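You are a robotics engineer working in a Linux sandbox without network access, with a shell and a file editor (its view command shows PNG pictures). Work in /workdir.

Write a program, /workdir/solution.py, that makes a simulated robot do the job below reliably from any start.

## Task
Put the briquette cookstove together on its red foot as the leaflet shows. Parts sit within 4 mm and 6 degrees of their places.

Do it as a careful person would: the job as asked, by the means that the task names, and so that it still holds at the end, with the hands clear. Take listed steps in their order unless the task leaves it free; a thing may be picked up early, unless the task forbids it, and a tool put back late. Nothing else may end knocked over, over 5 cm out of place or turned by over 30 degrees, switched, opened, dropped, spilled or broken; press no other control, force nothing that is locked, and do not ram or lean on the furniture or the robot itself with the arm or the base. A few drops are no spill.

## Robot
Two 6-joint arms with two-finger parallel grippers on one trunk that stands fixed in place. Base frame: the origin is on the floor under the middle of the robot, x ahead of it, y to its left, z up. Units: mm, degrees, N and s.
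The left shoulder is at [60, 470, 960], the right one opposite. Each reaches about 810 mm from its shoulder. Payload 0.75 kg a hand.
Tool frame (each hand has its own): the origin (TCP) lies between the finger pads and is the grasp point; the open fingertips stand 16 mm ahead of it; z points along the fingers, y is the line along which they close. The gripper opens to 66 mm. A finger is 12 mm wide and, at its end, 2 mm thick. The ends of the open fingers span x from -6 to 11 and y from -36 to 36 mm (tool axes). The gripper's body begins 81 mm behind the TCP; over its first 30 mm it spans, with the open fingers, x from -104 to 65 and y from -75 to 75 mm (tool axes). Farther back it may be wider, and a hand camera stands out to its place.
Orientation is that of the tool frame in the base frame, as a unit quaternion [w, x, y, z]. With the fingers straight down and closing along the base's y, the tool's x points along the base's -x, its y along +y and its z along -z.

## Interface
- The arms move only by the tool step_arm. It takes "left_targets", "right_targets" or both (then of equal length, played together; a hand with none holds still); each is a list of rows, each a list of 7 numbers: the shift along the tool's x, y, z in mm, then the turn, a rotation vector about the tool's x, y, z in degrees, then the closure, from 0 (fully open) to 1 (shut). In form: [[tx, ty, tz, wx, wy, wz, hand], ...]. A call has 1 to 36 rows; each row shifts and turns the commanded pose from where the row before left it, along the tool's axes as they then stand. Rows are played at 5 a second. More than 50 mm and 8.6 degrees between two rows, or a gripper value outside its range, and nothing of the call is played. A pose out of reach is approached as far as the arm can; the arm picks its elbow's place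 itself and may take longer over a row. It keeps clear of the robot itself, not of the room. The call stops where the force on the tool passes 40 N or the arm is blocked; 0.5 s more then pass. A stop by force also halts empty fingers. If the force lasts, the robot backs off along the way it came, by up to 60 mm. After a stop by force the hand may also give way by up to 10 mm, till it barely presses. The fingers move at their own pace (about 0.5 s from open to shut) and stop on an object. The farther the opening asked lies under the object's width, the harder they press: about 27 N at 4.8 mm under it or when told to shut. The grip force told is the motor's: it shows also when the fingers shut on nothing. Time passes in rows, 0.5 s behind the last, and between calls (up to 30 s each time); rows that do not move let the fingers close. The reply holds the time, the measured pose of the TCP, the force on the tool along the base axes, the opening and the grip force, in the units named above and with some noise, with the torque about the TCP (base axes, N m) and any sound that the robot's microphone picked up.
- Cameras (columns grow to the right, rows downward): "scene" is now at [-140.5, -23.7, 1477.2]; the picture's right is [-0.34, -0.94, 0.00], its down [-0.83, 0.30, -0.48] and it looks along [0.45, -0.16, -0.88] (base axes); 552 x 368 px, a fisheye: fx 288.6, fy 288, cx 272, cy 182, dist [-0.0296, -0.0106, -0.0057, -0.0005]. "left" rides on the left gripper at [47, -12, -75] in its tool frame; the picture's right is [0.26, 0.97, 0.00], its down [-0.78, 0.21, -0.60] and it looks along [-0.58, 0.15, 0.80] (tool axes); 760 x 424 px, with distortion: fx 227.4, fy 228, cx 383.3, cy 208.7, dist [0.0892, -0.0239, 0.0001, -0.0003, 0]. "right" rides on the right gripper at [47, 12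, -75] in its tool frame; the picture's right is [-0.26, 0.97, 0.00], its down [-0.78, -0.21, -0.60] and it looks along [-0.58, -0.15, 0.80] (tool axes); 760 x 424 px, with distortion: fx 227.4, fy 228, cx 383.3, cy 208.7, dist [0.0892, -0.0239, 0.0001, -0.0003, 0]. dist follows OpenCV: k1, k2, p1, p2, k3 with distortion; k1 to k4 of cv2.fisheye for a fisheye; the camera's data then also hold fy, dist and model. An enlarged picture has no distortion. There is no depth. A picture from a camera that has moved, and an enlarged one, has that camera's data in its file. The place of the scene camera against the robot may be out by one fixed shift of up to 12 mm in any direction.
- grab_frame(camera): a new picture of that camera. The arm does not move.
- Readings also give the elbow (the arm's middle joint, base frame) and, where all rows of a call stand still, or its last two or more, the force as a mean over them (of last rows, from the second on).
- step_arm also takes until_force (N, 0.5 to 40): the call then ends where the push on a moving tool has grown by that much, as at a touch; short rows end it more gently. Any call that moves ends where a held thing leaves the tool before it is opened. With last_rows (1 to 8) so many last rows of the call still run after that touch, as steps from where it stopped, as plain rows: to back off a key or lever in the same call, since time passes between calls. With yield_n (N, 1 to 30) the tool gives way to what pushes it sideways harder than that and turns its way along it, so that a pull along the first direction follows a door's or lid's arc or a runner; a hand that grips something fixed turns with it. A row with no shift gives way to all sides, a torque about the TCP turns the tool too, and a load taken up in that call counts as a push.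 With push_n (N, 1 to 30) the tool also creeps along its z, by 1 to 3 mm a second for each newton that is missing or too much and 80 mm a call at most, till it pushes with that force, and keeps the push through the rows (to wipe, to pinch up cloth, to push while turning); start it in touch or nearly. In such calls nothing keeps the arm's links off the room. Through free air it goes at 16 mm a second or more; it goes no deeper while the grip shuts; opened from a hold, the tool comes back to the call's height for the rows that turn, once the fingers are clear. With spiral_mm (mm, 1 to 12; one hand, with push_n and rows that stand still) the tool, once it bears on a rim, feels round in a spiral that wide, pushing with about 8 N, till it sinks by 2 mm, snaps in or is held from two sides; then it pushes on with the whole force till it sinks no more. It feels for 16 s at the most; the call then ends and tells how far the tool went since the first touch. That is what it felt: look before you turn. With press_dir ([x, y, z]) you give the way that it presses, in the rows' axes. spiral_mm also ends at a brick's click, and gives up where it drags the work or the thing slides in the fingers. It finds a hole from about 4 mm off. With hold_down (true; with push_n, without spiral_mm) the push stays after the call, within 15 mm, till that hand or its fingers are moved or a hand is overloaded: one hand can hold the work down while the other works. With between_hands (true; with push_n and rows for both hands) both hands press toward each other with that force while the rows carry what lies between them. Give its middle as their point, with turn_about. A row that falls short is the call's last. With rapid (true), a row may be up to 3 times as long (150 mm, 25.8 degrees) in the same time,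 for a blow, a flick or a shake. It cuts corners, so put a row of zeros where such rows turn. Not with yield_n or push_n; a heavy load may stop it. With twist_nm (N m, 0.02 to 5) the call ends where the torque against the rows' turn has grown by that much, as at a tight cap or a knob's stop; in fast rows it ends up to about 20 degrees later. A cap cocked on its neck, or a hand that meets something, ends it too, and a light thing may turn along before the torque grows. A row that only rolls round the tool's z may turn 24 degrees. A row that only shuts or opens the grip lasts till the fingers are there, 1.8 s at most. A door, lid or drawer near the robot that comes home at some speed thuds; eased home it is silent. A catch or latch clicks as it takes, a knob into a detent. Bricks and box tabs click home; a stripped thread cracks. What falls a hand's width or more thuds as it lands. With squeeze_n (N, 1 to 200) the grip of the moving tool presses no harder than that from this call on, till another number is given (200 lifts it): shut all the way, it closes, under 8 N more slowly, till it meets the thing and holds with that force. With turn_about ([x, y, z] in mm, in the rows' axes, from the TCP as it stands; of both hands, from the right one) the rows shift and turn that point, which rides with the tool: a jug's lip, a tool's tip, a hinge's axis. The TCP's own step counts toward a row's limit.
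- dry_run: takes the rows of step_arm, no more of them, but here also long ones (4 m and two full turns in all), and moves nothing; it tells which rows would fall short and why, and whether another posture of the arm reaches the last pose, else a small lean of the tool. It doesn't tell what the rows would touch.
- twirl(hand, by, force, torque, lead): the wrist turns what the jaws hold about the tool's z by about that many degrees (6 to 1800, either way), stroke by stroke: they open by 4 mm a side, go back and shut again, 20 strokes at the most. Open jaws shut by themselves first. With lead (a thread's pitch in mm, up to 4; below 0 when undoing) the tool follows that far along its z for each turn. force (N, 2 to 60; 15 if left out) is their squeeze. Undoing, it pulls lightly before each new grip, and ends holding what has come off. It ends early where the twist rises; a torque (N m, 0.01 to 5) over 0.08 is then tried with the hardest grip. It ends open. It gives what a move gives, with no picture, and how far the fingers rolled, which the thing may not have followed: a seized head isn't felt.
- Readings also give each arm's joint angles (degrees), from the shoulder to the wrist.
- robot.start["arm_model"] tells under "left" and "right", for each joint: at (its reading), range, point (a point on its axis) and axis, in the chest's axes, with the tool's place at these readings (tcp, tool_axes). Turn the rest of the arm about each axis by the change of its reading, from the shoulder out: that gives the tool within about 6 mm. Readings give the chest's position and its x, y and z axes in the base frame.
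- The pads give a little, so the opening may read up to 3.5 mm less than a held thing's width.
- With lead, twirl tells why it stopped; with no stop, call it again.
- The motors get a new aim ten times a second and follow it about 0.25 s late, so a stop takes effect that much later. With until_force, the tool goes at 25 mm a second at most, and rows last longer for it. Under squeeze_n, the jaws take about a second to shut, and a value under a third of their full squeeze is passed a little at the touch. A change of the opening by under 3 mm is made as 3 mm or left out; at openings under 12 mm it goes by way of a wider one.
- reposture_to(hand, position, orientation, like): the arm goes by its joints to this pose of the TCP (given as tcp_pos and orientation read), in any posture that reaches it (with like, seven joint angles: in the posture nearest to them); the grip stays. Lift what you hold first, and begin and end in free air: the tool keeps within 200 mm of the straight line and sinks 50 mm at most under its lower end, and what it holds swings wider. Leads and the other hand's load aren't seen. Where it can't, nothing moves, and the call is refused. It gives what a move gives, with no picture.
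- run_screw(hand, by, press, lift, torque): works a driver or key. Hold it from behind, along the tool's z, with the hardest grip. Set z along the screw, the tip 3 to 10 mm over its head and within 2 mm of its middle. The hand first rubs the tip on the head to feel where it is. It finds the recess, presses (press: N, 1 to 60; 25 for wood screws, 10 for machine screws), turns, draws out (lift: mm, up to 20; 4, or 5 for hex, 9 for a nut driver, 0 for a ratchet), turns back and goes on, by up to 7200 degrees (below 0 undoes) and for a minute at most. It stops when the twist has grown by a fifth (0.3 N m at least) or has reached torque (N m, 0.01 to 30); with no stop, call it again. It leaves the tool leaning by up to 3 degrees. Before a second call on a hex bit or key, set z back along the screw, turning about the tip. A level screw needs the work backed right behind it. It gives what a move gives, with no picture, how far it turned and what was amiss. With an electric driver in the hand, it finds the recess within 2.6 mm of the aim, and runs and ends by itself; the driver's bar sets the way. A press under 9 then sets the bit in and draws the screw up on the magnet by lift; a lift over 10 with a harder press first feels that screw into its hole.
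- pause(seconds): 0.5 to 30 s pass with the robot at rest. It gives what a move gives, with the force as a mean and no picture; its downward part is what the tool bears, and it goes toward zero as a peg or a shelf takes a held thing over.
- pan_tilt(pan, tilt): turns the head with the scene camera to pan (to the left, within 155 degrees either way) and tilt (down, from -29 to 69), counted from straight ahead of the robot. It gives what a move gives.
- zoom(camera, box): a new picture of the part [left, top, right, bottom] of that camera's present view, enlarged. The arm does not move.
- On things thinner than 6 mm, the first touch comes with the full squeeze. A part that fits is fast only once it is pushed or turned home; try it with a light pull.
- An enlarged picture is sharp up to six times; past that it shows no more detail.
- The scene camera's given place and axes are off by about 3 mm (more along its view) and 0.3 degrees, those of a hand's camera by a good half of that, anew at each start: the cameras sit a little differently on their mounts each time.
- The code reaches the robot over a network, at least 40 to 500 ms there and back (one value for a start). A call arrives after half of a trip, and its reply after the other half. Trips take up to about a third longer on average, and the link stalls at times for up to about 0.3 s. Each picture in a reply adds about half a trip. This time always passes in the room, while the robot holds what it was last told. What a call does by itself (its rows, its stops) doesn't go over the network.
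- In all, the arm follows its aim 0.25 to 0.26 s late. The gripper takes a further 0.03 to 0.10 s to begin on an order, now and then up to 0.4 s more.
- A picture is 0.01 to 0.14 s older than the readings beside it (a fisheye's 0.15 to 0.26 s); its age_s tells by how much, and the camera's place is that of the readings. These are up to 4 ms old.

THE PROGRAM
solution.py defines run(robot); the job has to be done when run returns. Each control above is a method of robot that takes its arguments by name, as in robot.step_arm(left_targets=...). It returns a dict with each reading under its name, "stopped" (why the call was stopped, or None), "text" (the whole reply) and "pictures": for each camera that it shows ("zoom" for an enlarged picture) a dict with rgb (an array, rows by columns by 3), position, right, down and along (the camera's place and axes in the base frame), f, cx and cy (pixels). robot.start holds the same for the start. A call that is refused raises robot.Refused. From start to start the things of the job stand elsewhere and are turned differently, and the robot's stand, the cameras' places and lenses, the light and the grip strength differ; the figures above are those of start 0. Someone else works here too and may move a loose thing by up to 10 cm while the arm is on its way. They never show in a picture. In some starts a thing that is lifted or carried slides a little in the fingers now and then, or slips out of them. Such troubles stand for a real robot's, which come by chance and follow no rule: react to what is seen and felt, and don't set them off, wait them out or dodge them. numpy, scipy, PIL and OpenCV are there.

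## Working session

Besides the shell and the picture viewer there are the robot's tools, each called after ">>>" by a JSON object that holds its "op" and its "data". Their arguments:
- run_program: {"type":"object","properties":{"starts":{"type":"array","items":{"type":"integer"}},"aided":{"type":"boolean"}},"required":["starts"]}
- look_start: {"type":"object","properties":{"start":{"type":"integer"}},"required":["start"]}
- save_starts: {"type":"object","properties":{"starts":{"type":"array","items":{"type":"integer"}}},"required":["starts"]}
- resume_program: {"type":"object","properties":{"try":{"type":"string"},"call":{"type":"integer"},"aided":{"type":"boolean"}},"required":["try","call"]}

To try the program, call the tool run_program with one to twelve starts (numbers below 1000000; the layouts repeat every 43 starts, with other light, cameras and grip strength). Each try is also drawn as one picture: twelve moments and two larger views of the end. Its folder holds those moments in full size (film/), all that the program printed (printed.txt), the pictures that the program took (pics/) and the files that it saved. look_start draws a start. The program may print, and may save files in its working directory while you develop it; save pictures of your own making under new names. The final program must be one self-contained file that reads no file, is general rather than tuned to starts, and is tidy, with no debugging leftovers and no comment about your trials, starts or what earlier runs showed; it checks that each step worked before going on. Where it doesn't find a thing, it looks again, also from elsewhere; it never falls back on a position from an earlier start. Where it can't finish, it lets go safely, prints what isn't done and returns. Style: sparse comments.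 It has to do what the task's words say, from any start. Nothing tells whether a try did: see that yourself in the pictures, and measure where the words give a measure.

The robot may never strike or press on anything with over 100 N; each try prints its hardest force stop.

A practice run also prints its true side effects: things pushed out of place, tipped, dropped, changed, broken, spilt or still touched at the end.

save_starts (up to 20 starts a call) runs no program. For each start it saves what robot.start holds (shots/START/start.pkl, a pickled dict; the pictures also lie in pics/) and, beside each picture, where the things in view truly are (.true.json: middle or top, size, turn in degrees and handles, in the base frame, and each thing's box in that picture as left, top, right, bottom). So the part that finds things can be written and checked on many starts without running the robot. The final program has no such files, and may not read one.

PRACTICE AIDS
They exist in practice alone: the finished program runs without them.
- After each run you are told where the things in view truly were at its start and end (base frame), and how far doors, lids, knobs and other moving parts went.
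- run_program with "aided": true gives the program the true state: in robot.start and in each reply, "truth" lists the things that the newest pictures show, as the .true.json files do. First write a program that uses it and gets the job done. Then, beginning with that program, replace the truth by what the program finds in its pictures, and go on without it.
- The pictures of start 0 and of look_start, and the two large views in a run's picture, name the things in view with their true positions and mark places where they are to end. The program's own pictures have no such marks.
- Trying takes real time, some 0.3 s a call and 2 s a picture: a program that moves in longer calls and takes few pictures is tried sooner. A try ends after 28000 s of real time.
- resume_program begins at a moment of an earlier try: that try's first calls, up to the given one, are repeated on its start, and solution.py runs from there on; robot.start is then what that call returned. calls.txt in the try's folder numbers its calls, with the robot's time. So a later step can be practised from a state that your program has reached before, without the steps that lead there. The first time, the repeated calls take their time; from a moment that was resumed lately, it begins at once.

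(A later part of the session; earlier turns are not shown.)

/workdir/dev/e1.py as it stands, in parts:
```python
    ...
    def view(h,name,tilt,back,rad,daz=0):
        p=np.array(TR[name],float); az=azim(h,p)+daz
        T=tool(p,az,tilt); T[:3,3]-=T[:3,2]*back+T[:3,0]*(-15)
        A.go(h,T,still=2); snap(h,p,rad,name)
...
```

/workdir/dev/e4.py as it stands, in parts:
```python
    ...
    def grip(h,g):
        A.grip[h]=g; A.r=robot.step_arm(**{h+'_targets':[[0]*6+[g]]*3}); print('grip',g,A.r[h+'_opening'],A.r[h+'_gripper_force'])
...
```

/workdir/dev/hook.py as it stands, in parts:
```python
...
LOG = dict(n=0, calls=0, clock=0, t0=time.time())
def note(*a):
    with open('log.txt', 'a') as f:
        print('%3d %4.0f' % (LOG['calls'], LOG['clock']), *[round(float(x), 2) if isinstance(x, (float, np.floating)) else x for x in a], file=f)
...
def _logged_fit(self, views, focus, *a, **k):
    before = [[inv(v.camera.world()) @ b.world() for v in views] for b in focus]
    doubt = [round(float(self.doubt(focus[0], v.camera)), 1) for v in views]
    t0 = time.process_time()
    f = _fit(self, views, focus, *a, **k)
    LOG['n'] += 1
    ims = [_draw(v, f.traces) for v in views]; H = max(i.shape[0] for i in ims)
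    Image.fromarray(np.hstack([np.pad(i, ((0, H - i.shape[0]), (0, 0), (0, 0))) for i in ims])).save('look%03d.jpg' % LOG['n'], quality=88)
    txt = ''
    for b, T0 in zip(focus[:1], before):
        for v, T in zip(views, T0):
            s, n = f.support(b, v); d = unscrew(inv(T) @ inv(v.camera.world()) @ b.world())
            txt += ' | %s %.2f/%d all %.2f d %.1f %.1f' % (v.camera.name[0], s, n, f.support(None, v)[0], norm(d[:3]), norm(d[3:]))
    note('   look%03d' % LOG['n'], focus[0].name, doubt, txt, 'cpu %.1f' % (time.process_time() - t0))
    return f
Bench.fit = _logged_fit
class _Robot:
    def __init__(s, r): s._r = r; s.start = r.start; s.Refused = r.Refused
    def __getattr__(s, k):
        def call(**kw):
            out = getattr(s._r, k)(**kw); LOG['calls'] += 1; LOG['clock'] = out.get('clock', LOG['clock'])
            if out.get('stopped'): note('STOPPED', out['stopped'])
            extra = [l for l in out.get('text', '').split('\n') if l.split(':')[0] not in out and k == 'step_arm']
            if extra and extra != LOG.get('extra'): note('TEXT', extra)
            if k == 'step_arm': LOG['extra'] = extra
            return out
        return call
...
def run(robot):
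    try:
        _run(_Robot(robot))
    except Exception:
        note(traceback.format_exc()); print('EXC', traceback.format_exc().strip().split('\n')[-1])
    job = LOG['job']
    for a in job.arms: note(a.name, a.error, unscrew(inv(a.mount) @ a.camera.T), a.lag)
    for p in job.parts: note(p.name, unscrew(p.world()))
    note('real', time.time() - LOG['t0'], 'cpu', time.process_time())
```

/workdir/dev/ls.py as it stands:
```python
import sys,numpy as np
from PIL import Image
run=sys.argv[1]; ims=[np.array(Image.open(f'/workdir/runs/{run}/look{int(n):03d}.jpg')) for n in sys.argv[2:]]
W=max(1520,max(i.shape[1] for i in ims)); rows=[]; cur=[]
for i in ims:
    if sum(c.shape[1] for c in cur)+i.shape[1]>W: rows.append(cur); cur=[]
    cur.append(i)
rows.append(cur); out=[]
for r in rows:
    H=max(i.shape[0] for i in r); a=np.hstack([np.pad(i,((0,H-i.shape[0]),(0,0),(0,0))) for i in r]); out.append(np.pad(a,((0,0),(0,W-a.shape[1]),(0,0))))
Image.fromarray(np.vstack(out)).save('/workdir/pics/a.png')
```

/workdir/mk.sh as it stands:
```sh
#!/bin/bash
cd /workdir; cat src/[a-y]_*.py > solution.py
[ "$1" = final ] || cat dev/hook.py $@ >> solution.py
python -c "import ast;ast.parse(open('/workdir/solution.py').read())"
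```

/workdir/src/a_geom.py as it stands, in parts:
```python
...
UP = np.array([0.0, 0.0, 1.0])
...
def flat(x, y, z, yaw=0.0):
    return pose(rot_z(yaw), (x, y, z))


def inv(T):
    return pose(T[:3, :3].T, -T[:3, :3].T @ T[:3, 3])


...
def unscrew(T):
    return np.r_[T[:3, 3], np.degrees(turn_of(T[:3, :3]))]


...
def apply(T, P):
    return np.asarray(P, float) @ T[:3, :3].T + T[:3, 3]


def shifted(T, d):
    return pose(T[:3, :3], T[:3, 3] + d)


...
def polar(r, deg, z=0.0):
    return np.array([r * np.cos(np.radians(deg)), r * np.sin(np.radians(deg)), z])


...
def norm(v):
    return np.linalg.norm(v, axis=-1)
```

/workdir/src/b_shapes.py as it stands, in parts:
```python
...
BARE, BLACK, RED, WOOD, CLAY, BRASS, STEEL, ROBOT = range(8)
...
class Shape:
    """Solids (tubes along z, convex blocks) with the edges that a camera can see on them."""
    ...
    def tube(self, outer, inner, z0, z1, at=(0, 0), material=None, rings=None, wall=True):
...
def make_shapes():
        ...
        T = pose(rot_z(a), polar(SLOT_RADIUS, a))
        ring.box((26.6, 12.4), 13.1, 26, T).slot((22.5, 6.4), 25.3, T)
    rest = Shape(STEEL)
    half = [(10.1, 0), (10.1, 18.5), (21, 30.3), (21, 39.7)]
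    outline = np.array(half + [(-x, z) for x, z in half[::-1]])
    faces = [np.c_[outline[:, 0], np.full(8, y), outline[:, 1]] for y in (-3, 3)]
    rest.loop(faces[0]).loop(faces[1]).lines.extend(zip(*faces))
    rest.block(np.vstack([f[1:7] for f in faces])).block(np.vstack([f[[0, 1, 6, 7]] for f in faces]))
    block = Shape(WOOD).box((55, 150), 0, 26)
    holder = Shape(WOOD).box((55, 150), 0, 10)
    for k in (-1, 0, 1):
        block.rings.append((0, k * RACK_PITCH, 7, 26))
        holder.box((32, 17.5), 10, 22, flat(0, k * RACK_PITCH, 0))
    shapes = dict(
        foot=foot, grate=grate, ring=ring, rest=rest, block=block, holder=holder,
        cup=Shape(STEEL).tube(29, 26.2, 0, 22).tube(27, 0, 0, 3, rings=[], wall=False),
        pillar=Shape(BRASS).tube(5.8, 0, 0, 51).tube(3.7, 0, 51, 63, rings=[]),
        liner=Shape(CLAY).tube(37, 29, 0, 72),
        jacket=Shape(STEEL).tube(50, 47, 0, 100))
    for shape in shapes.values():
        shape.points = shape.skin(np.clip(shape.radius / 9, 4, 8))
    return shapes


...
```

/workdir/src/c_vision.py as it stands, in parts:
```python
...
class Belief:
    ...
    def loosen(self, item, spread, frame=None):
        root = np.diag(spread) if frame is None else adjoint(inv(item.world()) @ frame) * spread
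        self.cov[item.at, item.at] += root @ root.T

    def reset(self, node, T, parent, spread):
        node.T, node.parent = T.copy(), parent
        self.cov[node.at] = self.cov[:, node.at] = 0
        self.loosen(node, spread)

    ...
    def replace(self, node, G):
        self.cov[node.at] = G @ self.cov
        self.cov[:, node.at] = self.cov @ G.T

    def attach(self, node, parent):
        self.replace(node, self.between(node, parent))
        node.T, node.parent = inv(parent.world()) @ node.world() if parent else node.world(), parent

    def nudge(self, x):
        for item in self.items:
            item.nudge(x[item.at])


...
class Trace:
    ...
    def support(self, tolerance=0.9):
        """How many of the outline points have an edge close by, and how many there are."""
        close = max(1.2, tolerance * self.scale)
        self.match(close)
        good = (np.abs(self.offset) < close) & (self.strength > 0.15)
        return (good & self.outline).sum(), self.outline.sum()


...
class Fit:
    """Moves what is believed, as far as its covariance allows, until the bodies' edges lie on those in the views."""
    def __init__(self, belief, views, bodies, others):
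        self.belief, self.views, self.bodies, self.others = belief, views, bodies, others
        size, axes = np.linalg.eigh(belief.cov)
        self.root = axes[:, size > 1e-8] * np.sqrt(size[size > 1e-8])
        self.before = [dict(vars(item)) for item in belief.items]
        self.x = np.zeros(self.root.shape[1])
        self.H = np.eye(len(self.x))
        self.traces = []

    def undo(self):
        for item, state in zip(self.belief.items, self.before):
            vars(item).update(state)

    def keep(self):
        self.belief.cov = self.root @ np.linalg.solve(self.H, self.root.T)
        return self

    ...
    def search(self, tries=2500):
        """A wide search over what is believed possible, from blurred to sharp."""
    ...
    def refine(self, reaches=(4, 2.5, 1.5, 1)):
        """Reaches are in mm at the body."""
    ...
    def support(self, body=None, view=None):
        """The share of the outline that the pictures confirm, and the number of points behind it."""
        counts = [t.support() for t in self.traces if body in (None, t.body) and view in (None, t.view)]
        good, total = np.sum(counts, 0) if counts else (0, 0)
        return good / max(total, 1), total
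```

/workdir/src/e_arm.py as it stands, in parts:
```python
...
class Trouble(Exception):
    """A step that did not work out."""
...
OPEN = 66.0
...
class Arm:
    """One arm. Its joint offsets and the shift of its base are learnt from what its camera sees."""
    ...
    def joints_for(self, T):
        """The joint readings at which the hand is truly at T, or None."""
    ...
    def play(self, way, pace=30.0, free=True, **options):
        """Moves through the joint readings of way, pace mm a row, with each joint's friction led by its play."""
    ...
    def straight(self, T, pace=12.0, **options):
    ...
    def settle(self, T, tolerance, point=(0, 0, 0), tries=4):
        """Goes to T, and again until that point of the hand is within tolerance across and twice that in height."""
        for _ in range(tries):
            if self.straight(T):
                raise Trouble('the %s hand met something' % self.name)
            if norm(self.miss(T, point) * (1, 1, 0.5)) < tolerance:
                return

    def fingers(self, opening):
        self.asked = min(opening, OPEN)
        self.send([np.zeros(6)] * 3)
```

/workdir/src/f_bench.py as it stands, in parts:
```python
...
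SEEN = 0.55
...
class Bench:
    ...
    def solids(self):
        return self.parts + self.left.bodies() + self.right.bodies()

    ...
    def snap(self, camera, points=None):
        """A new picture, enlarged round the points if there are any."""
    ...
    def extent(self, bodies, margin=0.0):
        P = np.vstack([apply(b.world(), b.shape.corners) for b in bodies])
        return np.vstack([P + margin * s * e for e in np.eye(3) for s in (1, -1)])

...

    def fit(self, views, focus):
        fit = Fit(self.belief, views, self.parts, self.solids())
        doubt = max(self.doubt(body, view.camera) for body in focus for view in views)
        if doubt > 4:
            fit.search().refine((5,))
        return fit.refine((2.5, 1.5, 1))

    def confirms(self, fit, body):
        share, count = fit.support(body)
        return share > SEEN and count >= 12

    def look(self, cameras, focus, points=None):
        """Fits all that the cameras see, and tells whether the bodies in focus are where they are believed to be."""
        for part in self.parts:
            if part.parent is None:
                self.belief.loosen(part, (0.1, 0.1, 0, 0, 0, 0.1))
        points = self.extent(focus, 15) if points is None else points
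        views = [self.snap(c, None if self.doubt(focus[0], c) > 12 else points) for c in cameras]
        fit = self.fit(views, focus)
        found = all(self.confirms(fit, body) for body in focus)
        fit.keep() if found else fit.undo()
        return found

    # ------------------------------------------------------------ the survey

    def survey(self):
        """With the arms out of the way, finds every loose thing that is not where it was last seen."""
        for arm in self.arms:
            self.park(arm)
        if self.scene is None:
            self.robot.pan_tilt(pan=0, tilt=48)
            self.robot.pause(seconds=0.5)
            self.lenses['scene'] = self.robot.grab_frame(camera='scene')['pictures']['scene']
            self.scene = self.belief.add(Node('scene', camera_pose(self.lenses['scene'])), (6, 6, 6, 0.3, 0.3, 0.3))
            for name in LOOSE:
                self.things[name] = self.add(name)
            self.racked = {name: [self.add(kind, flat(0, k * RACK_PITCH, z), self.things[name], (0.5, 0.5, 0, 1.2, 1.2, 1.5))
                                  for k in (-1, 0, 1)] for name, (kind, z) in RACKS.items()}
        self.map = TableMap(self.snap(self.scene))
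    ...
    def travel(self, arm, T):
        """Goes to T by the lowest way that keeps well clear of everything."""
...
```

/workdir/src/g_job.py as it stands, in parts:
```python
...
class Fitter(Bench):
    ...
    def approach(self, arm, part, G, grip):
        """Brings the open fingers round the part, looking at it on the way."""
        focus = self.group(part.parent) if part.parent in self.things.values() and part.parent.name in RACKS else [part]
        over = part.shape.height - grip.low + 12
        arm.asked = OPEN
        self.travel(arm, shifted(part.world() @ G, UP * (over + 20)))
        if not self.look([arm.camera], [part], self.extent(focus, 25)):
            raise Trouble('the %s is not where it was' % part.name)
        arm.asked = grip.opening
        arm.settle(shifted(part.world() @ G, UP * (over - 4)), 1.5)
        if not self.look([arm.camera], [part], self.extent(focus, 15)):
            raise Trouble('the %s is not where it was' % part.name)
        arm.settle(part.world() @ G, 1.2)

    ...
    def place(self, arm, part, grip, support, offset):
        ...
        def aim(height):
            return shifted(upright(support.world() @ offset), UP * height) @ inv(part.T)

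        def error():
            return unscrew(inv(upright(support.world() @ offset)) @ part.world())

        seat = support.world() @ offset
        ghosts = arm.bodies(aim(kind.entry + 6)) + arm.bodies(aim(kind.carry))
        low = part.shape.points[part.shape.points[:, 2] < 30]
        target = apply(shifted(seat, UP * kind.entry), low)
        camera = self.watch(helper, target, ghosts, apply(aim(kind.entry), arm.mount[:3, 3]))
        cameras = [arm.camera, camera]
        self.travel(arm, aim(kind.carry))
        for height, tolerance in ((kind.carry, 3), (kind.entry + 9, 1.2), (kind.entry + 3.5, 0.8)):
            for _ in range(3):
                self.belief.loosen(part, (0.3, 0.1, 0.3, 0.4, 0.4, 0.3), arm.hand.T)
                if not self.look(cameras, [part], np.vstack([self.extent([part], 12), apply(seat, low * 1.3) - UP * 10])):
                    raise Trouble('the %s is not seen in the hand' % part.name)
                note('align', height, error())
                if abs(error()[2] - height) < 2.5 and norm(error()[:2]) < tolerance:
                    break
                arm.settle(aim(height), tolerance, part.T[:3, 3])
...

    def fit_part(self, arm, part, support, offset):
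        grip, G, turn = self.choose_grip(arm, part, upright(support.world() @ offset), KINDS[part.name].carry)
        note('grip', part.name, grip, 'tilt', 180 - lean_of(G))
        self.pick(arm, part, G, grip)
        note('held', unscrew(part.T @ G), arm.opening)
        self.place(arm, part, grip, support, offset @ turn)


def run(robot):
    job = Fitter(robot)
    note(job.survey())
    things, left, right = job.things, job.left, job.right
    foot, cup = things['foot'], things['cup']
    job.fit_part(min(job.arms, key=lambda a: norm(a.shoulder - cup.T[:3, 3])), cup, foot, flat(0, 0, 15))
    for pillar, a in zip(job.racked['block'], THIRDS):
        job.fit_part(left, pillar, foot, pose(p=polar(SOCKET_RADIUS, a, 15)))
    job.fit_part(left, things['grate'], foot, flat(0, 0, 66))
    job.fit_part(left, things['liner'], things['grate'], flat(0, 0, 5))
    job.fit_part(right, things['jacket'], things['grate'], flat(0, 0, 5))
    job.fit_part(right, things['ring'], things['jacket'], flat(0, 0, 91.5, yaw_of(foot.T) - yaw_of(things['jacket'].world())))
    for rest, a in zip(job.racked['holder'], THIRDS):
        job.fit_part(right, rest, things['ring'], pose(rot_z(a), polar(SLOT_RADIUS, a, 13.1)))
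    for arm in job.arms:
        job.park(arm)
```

View /workdir/pics/a.png

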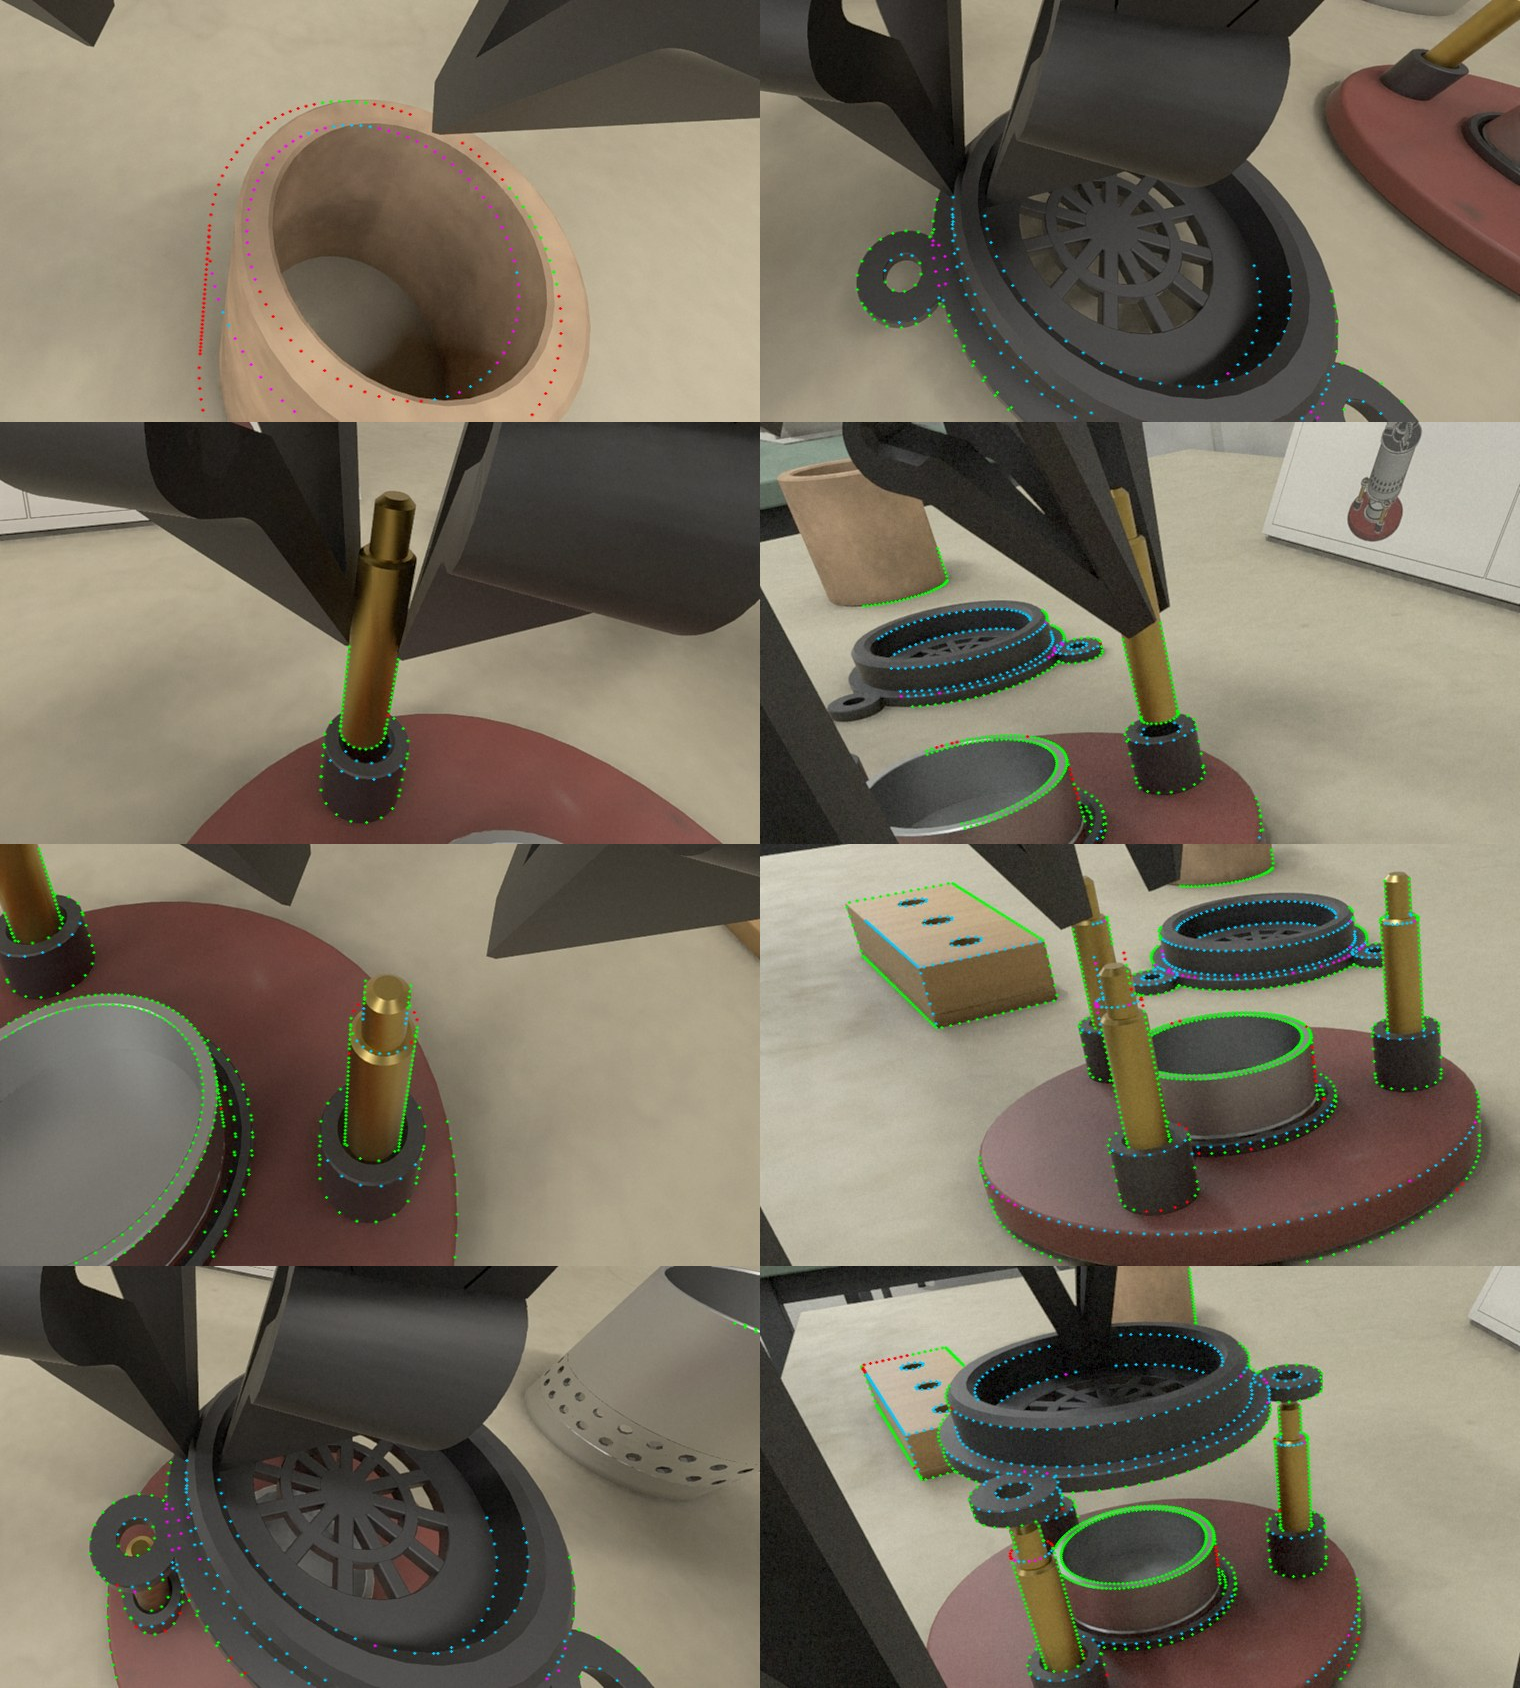

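```bash
cd /workdir && grep -B3 -A3 'seen down \[ 1.6' runs/010_start10/log.txt | cut -c1-200; python dev/ls.py 010_start10 57 58 59
```

```text
250  313 align 16.0 [ 1.8 -0.4 15.3  0.2 -0.   0.2]
253  318 down [ 0.5 -0.1  1.1 -0.1 -0.2 -0.2] [ 0.1 -1.6  0.7]
255  318    look063 grate [6.6, 6.8]  | l 0.93/41 all 0.92 d 0.1 0.1 | r 0.95/62 all 0.94 d 0.1 0.2 cpu 0.6
255  318 seen down [ 1.6 -0.3  1.4  0.1 -0.3  0.1] [ 0.1 -1.6  0.7]
260  325    look064 grate [6.6, 6.6]  | l 0.73/71 all 0.90 d 5.8 3.0 | r 0.65/68 all 0.91 d 5.5 3.2 cpu 0.7
260  325 released [-0.2 -0.4  2.8 -1.2  2.1  0.3]
260  325 grip liner Grip(radius=33, width=8, opening=24, top=72, low=52, headings=[0], dislike=0) tilt 18.0
```

```bash
cd /workdir && python dev/ls.py 010_start10 63 64
```

```text
(no output)
```

View /workdir/pics/a.png

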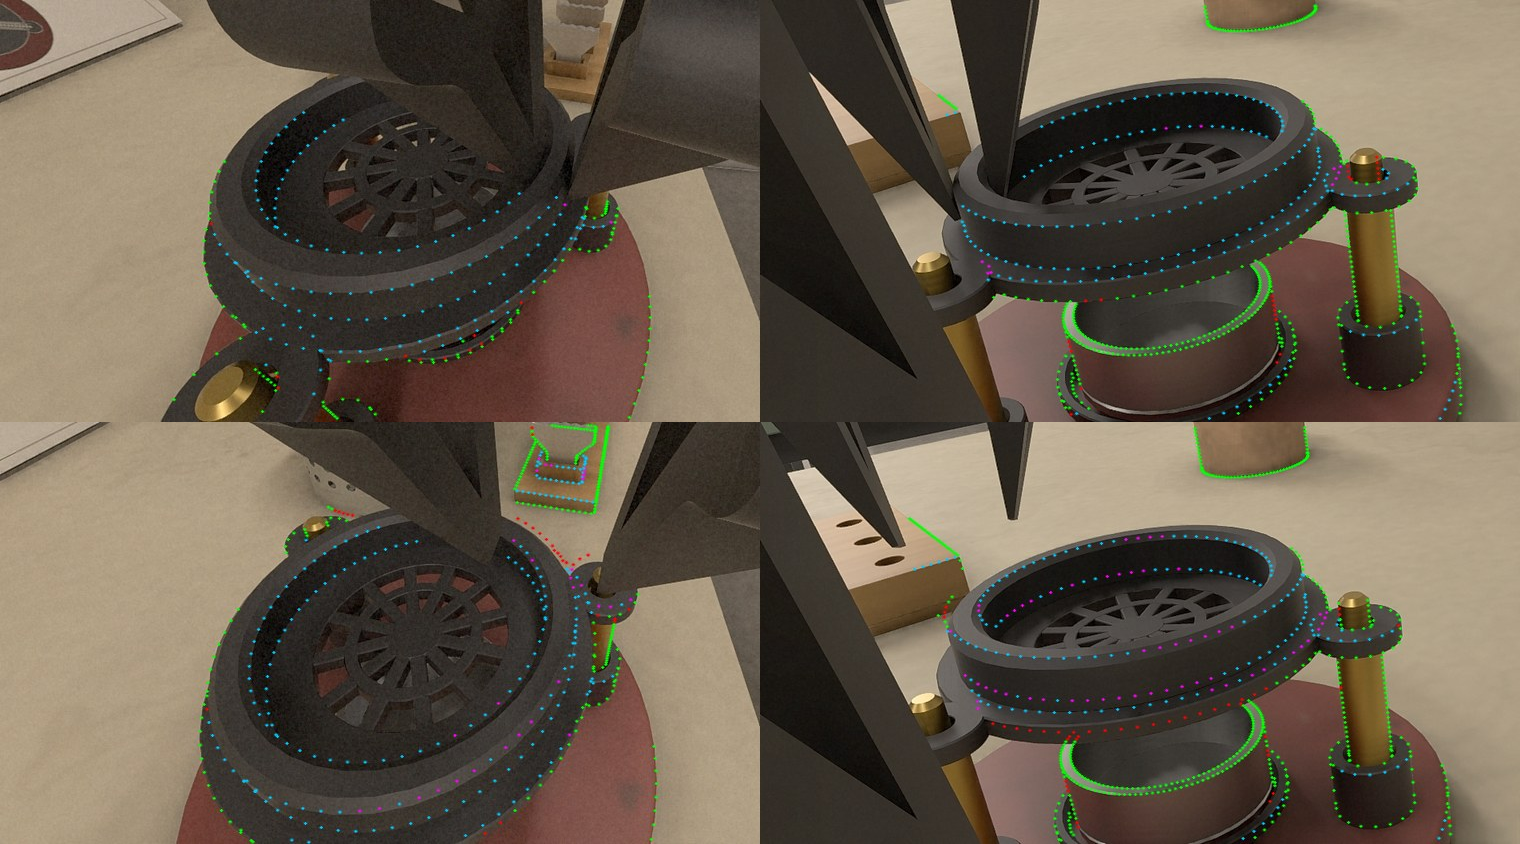

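```bash
cd /workdir && python - <<'E'
import re
def sub(f,a,b,n=1):
    s=open(f).read(); assert a in s,(f,a); open(f,'w').write(s.replace(a,b) if n==0 else s.replace(a,b,n))
sub('src/b_shapes.py',"pillar=Shape(BRASS).tube(5.8, 0, 0, 51).tube(3.7, 0, 51, 63, rings=[]),","pillar=pillar,")
sub('src/b_shapes.py',"    block = Shape(WOOD)","""    pillar = Shape(BRASS).tube(5.8, 0, 0, 50.7).tube(3.7, 0, 50.7, 62.3, rings=[])
    pillar.tube(2.6, 0, 62.3, 64, rings=[(2.5, 64)], wall=False)
    block = Shape(WOOD)""")
sub('src/c_vision.py',"""        self.before = [dict(vars(item)) for item in belief.items]
""","""        self.before = belief.state()
""")
sub('src/c_vision.py',"""        for item, state in zip(self.belief.items, self.before):
            vars(item).update(state)
""","""        self.after = self.belief.state()
        self.belief.restore(self.before)

    def redo(self):
        self.belief.restore(self.after)
        return self
""")
sub('src/c_vision.py',"""    def nudge(self, x):
        for item in self.items:""","""    def state(self):
        return [dict(vars(item)) for item in self.items]

    def restore(self, state):
        for item, values in zip(self.items, state):
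            vars(item).update(values)

    def nudge(self, x):
        for item in self.items:""")
s=open('src/f_bench.py').read()
a=s.index('    def fit(self'); b=s.index('    # ------------------------------------------------------------ the survey')
s=s[:a]+'''    def fit(self, views, focus):
        """The better of a fit from the present belief and one after a wide search."""
        doubt = max(self.doubt(focus, view.camera) for view in views)
        fits = []
        for wide in (False, True):
            fit = Fit(self.belief, views, self.parts, self.solids())
            (fit.search().refine((4,)) if wide else fit).refine((2.5, 1.5, 1))
            merit = (fit.support(focus)[0] + fit.support()[0]) / 2
            fits.append((merit, fit))
            fit.undo()
            if merit > 0.85 and doubt < 8:
                break
        return max(fits, key=lambda f: f[0])[1].redo()

    def confirms(self, fit, body):
        share, count = fit.support(body)
        return share > SEEN and count >= 10

    def look(self, cameras, focus, points=None):
        """Fits all that the cameras see, and tells whether the body in focus is where it is believed to be."""
        for part in self.parts:
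            if part.parent is None:
                self.belief.loosen(part, (0.15, 0.15, 0, 0, 0, 0.1))
        points = self.extent([focus], 15) if points is None else points
        views = [self.snap(c, None if self.doubt(focus, c) > 14 else points) for c in cameras]
        for again in (False, True):
            fit = self.fit(views, focus)
            found = self.confirms(fit, focus)
            if found and (again or fit.support()[0] > 0.75):
                fit.keep()
                return True
            fit.undo()
            for arm in self.arms:
                if arm.camera in cameras and not again:
                    self.belief.loosen(arm.hand, (3, 3, 3, 1, 1, 1))
        return False

'''+s[b:]
open('src/f_bench.py','w').write(s)
sub('src/g_job.py','[arm.camera], [part]','[arm.camera], part',0)
sub('src/g_job.py',"""        arm.asked = OPEN
        self.travel(""","""        arm.asked = OPEN
        if focus[0].parent is None:
            self.belief.loosen(focus[0], (3, 3, 0, 0, 0, 1))
        self.travel(""")
s=open('src/g_job.py').read()
a=s.index('        for height, tolerance in'); b=s.index('    def fit_part')
s=s[:a]+'''
        def watch_part():
            self.belief.loosen(part, (0.3, 0.1, 0.3, 0.4, 0.4, 0.3), arm.hand.T)
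            if not self.look(cameras, part, np.vstack([self.extent([part], 12), apply(seat, low * 1.3) - UP * 10])):
                raise Trouble('the %s is not seen in the hand' % part.name)
            note('align', error())

        watch_part()
        arm.settle(aim(kind.entry + 10), 2, part.T[:3, 3], 2)
        watch_part()
        arm.settle(aim(kind.entry + 4), 0.9, part.T[:3, 3])
        watch_part()
        if norm(error()[:2]) > 1.3:
            arm.settle(aim(kind.entry + 4), 0.9, part.T[:3, 3])
            note('again', error())
        arm.straight(aim(-2), 3.0, free=False)
        note('down', error(), arm.force)
        if error()[2] > 1.5:
            start = aim(error()[2] - 4)
            way = [arm.joints_for(shifted(start, polar(0.4 + a / 400, a))) for a in range(0, 1080, 60)]
            arm.play(way, free=False)
            note('wiggled', error(), arm.force)
            arm.straight(aim(-2), 3.0, free=False)
            note('down', error(), arm.force)
        self.belief.loosen(part, (1, 0.3, 1, 2, 2, 1), arm.hand.T)
        self.look(cameras, part)
        note('seen down', error(), arm.force)
        self.belief.attach(part, support)
        arm.heading[:] = 0
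        arm.play([arm.q], free=False)
        arm.fingers(grip.opening)
        note('opened', unscrew(inv(aim(0)) @ arm.hand.T)[:0])
        arm.straight(shifted(arm.hand.T, UP * (part.shape.height - grip.low + 15)))
        self.belief.reset(part, offset @ flat(0, 0, 0, error()[5]), support, (1, 1, 1.5, 1.5, 1.5, 2))
        self.look(cameras, part)
        note('released', error())

'''+s[b:]
s=s.replace("        note('opened', unscrew(inv(aim(0)) @ arm.hand.T)[:0])\n","").replace("flat(0, 0, 15))","flat(0, 0, 14))").replace("a, 15)))","a, 14)))")
open('src/g_job.py','w').write(s)
s=open('dev/hook.py').read()
s=s.replace("for b in focus]","for b in [focus]]").replace("focus[0]","focus").replace("focus[:1]","[focus]")
s=s.replace("class _Robot:","""_play = Arm.play
PLAYS = []
def _logged_play(self, way, *a, **k):
    q0, h0, lag = self.q.copy(), self.heading.copy(), self.lag.copy()
    out = _play(self, way, *a, **k)
    PLAYS.append((self.name, LOG['calls'], q0, h0, lag, way[-1], self.heading.copy(), self.q.copy(), k.get('free', True), self.force))
    return out
Arm.play = _logged_play
class _Robot:""").replace("    job = LOG['job']\n","    job = LOG['job']; pickle.dump(PLAYS, open('plays.pkl', 'wb'))\n")
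open('dev/hook.py','w').write(s)
E
./mk.sh
```

```text
(no output)
```

>>> {"op": "run_program", "data": {"starts": [1,28]}}

```text
start 1: the program ran to its end; ended at 231 s after 146 calls; force stops 0; side effects: none; picture: runs/011_start1/film.png
truly, at the start (base frame, mm): stove foot middle [428.0, -20.0, 756.0], turned -97.0 degrees; ash cup middle [632.0, -67.0, 751.0], turned -164.0 degrees; pillar middle [362.0, 294.0, 778.0], turned -81.0 degrees; pillar middle [370.0, 246.0, 778.0], turned -81.0 degrees; pillar middle [378.0, 199.0, 778.0], turned -81.0 degrees; grate middle [513.0, 180.0, 749.0], turned -133.0 degrees; clay liner middle [538.0, 374.0, 776.0], turned 83.0 degrees; stove jacket middle [563.0, -244.0, 790.0], turned 17.0 degrees; top ring middle [585.0, -451.0, 755.0], turned -82.0 degrees; pot rest middle [356.0, -245.0, 770.0], turned -107.0 degrees; pot rest middle [342.0, -290.0, 770.0], turned -107.0 degrees; pot rest middle [328.0, -336.0, 770.0], turned -107.0 degrees; pillar block middle [370.0, 246.0, 753.0], turned -81.0 degrees; slotted holder middle [342.0, -290.0, 751.0], turned -107.0 degrees
truly, at the end (base frame, mm): stove foot middle [428.0, -20.0, 756.0], turned -97.0 degrees; ash cup middle [427.0, -20.0, 765.0], turned -94.0 degrees; pillar middle [392.0, -68.0, 786.0], turned -173.0 degrees; pillar middle [400.0, 35.0, 798.0], turned -137.0 degrees; pillar middle [488.0, -28.0, 786.0], turned -37.0 degrees; grate middle [494.0, 250.0, 749.0], turned -137.0 degrees; clay liner middle [538.0, 374.0, 776.0], turned 83.0 degrees; stove jacket middle [563.0, -244.0, 790.0], turned 17.0 degrees; top ring middle [585.0, -451.0, 755.0], turned -82.0 degrees; pot rest middle [356.0, -245.0, 770.0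], turned -107.0 degrees; pot rest middle [342.0, -290.0, 770.0], turned -107.0 degrees; pot rest middle [328.0, -336.0, 770.0], turned -107.0 degrees; slotted holder middle [342.0, -290.0, 751.0], turned -107.0 degrees; pillar block middle [370.0, 247.0, 753.0], turned -80.0 degrees; leaflet middle [811.0, 17.0, 873.0], turned -98.0 degrees
EXC <run_path>.Trouble: the grate is not where it was

start 28: the program ran to its end; ended at 540 s after 360 calls; force stops 0; side effects: none; picture: runs/011_start28/film.png
truly, at the start (base frame, mm): stove foot middle [445.0, -46.0, 756.0], turned -98.0 degrees; ash cup middle [482.0, 346.0, 751.0], turned 36.0 degrees; pillar middle [337.0, 277.0, 778.0], turned -75.0 degrees; pillar middle [350.0, 230.0, 778.0], turned -75.0 degrees; pillar middle [362.0, 184.0, 778.0], turned -75.0 degrees; grate middle [585.0, 178.0, 749.0], turned 174.0 degrees; clay liner middle [588.0, 365.0, 776.0], turned -26.0 degrees; stove jacket middle [528.0, -231.0, 790.0], turned -114.0 degrees; top ring middle [490.0, -384.0, 755.0], turned 160.0 degrees; pot rest middle [354.0, -307.0, 770.0], turned -81.0 degrees; pot rest middle [362.0, -354.0, 770.0], turned -81.0 degrees; pot rest middle [370.0, -402.0, 770.0], turned -81.0 degrees; pillar block middle [350.0, 230.0, 753.0], turned -75.0 degrees; slotted holder middle [362.0, -354.0, 751.0], turned -81.0 degrees
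truly, at the end (base frame, mm): stove foot middle [445.0, -46.0, 756.0], turned -98.0 degrees; ash cup middle [445.0, -47.0, 765.0], turned -63.0 degrees; grate middle [439.0, -54.0, 815.0], turned 142.0 degrees; clay liner middle [446.0, -46.0, 847.0], turned -53.0 degrees; stove jacket middle [446.0, -45.0, 861.0], turned -61.0 degrees; top ring middle [446.0, -46.0, 918.0], turned 142.0 degrees; pot rest middle [422.0, -77.0, 936.0], turned -38.0 degrees; pot rest middle [432.0, -9.0, 936.0], turned -158.0 degrees; pot rest middle [486.0, -52.0, 936.0], turned -97.0 degrees; slotted holder middle [362.0, -354.0, 751.0], turned -80.0 degrees
```

```bash
cd /workdir && ls && wc -l src/*.py dev/*.py && cat mk.sh
```

```text
dev
lay.py
mk.sh
pics
runs
shots
solution.py
src
src_old
start0
   96 src/a_geom.py
  195 src/b_shapes.py
  324 src/c_vision.py
   43 src/d_table.py
  177 src/e_arm.py
  257 src/f_bench.py
  176 src/g_job.py
   78 dev/base.py
    7 dev/cal.py
   38 dev/cal2.py
   53 dev/dims.py
   71 dev/dims2.py
   14 dev/dry.py
   35 dev/e1.py
   24 dev/e2.py
   37 dev/e3.py
   23 dev/e4.py
   38 dev/e5.py
   32 dev/e6.py
   21 dev/fing.py
   10 dev/fr.py
   30 dev/geo.py
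   70 dev/hook.py
   11 dev/ls.py
    6 dev/rect.py
   17 dev/rg.py
   14 dev/sv.py
   18 dev/sv2.py
   42 dev/vz.py
 1957 total
#!/bin/bash
cd /workdir; cat src/[a-y]_*.py > solution.py
[ "$1" = final ] || cat dev/hook.py $@ >> solution.py
python -c "import ast;ast.parse(open('/workdir/solution.py').read())"
```

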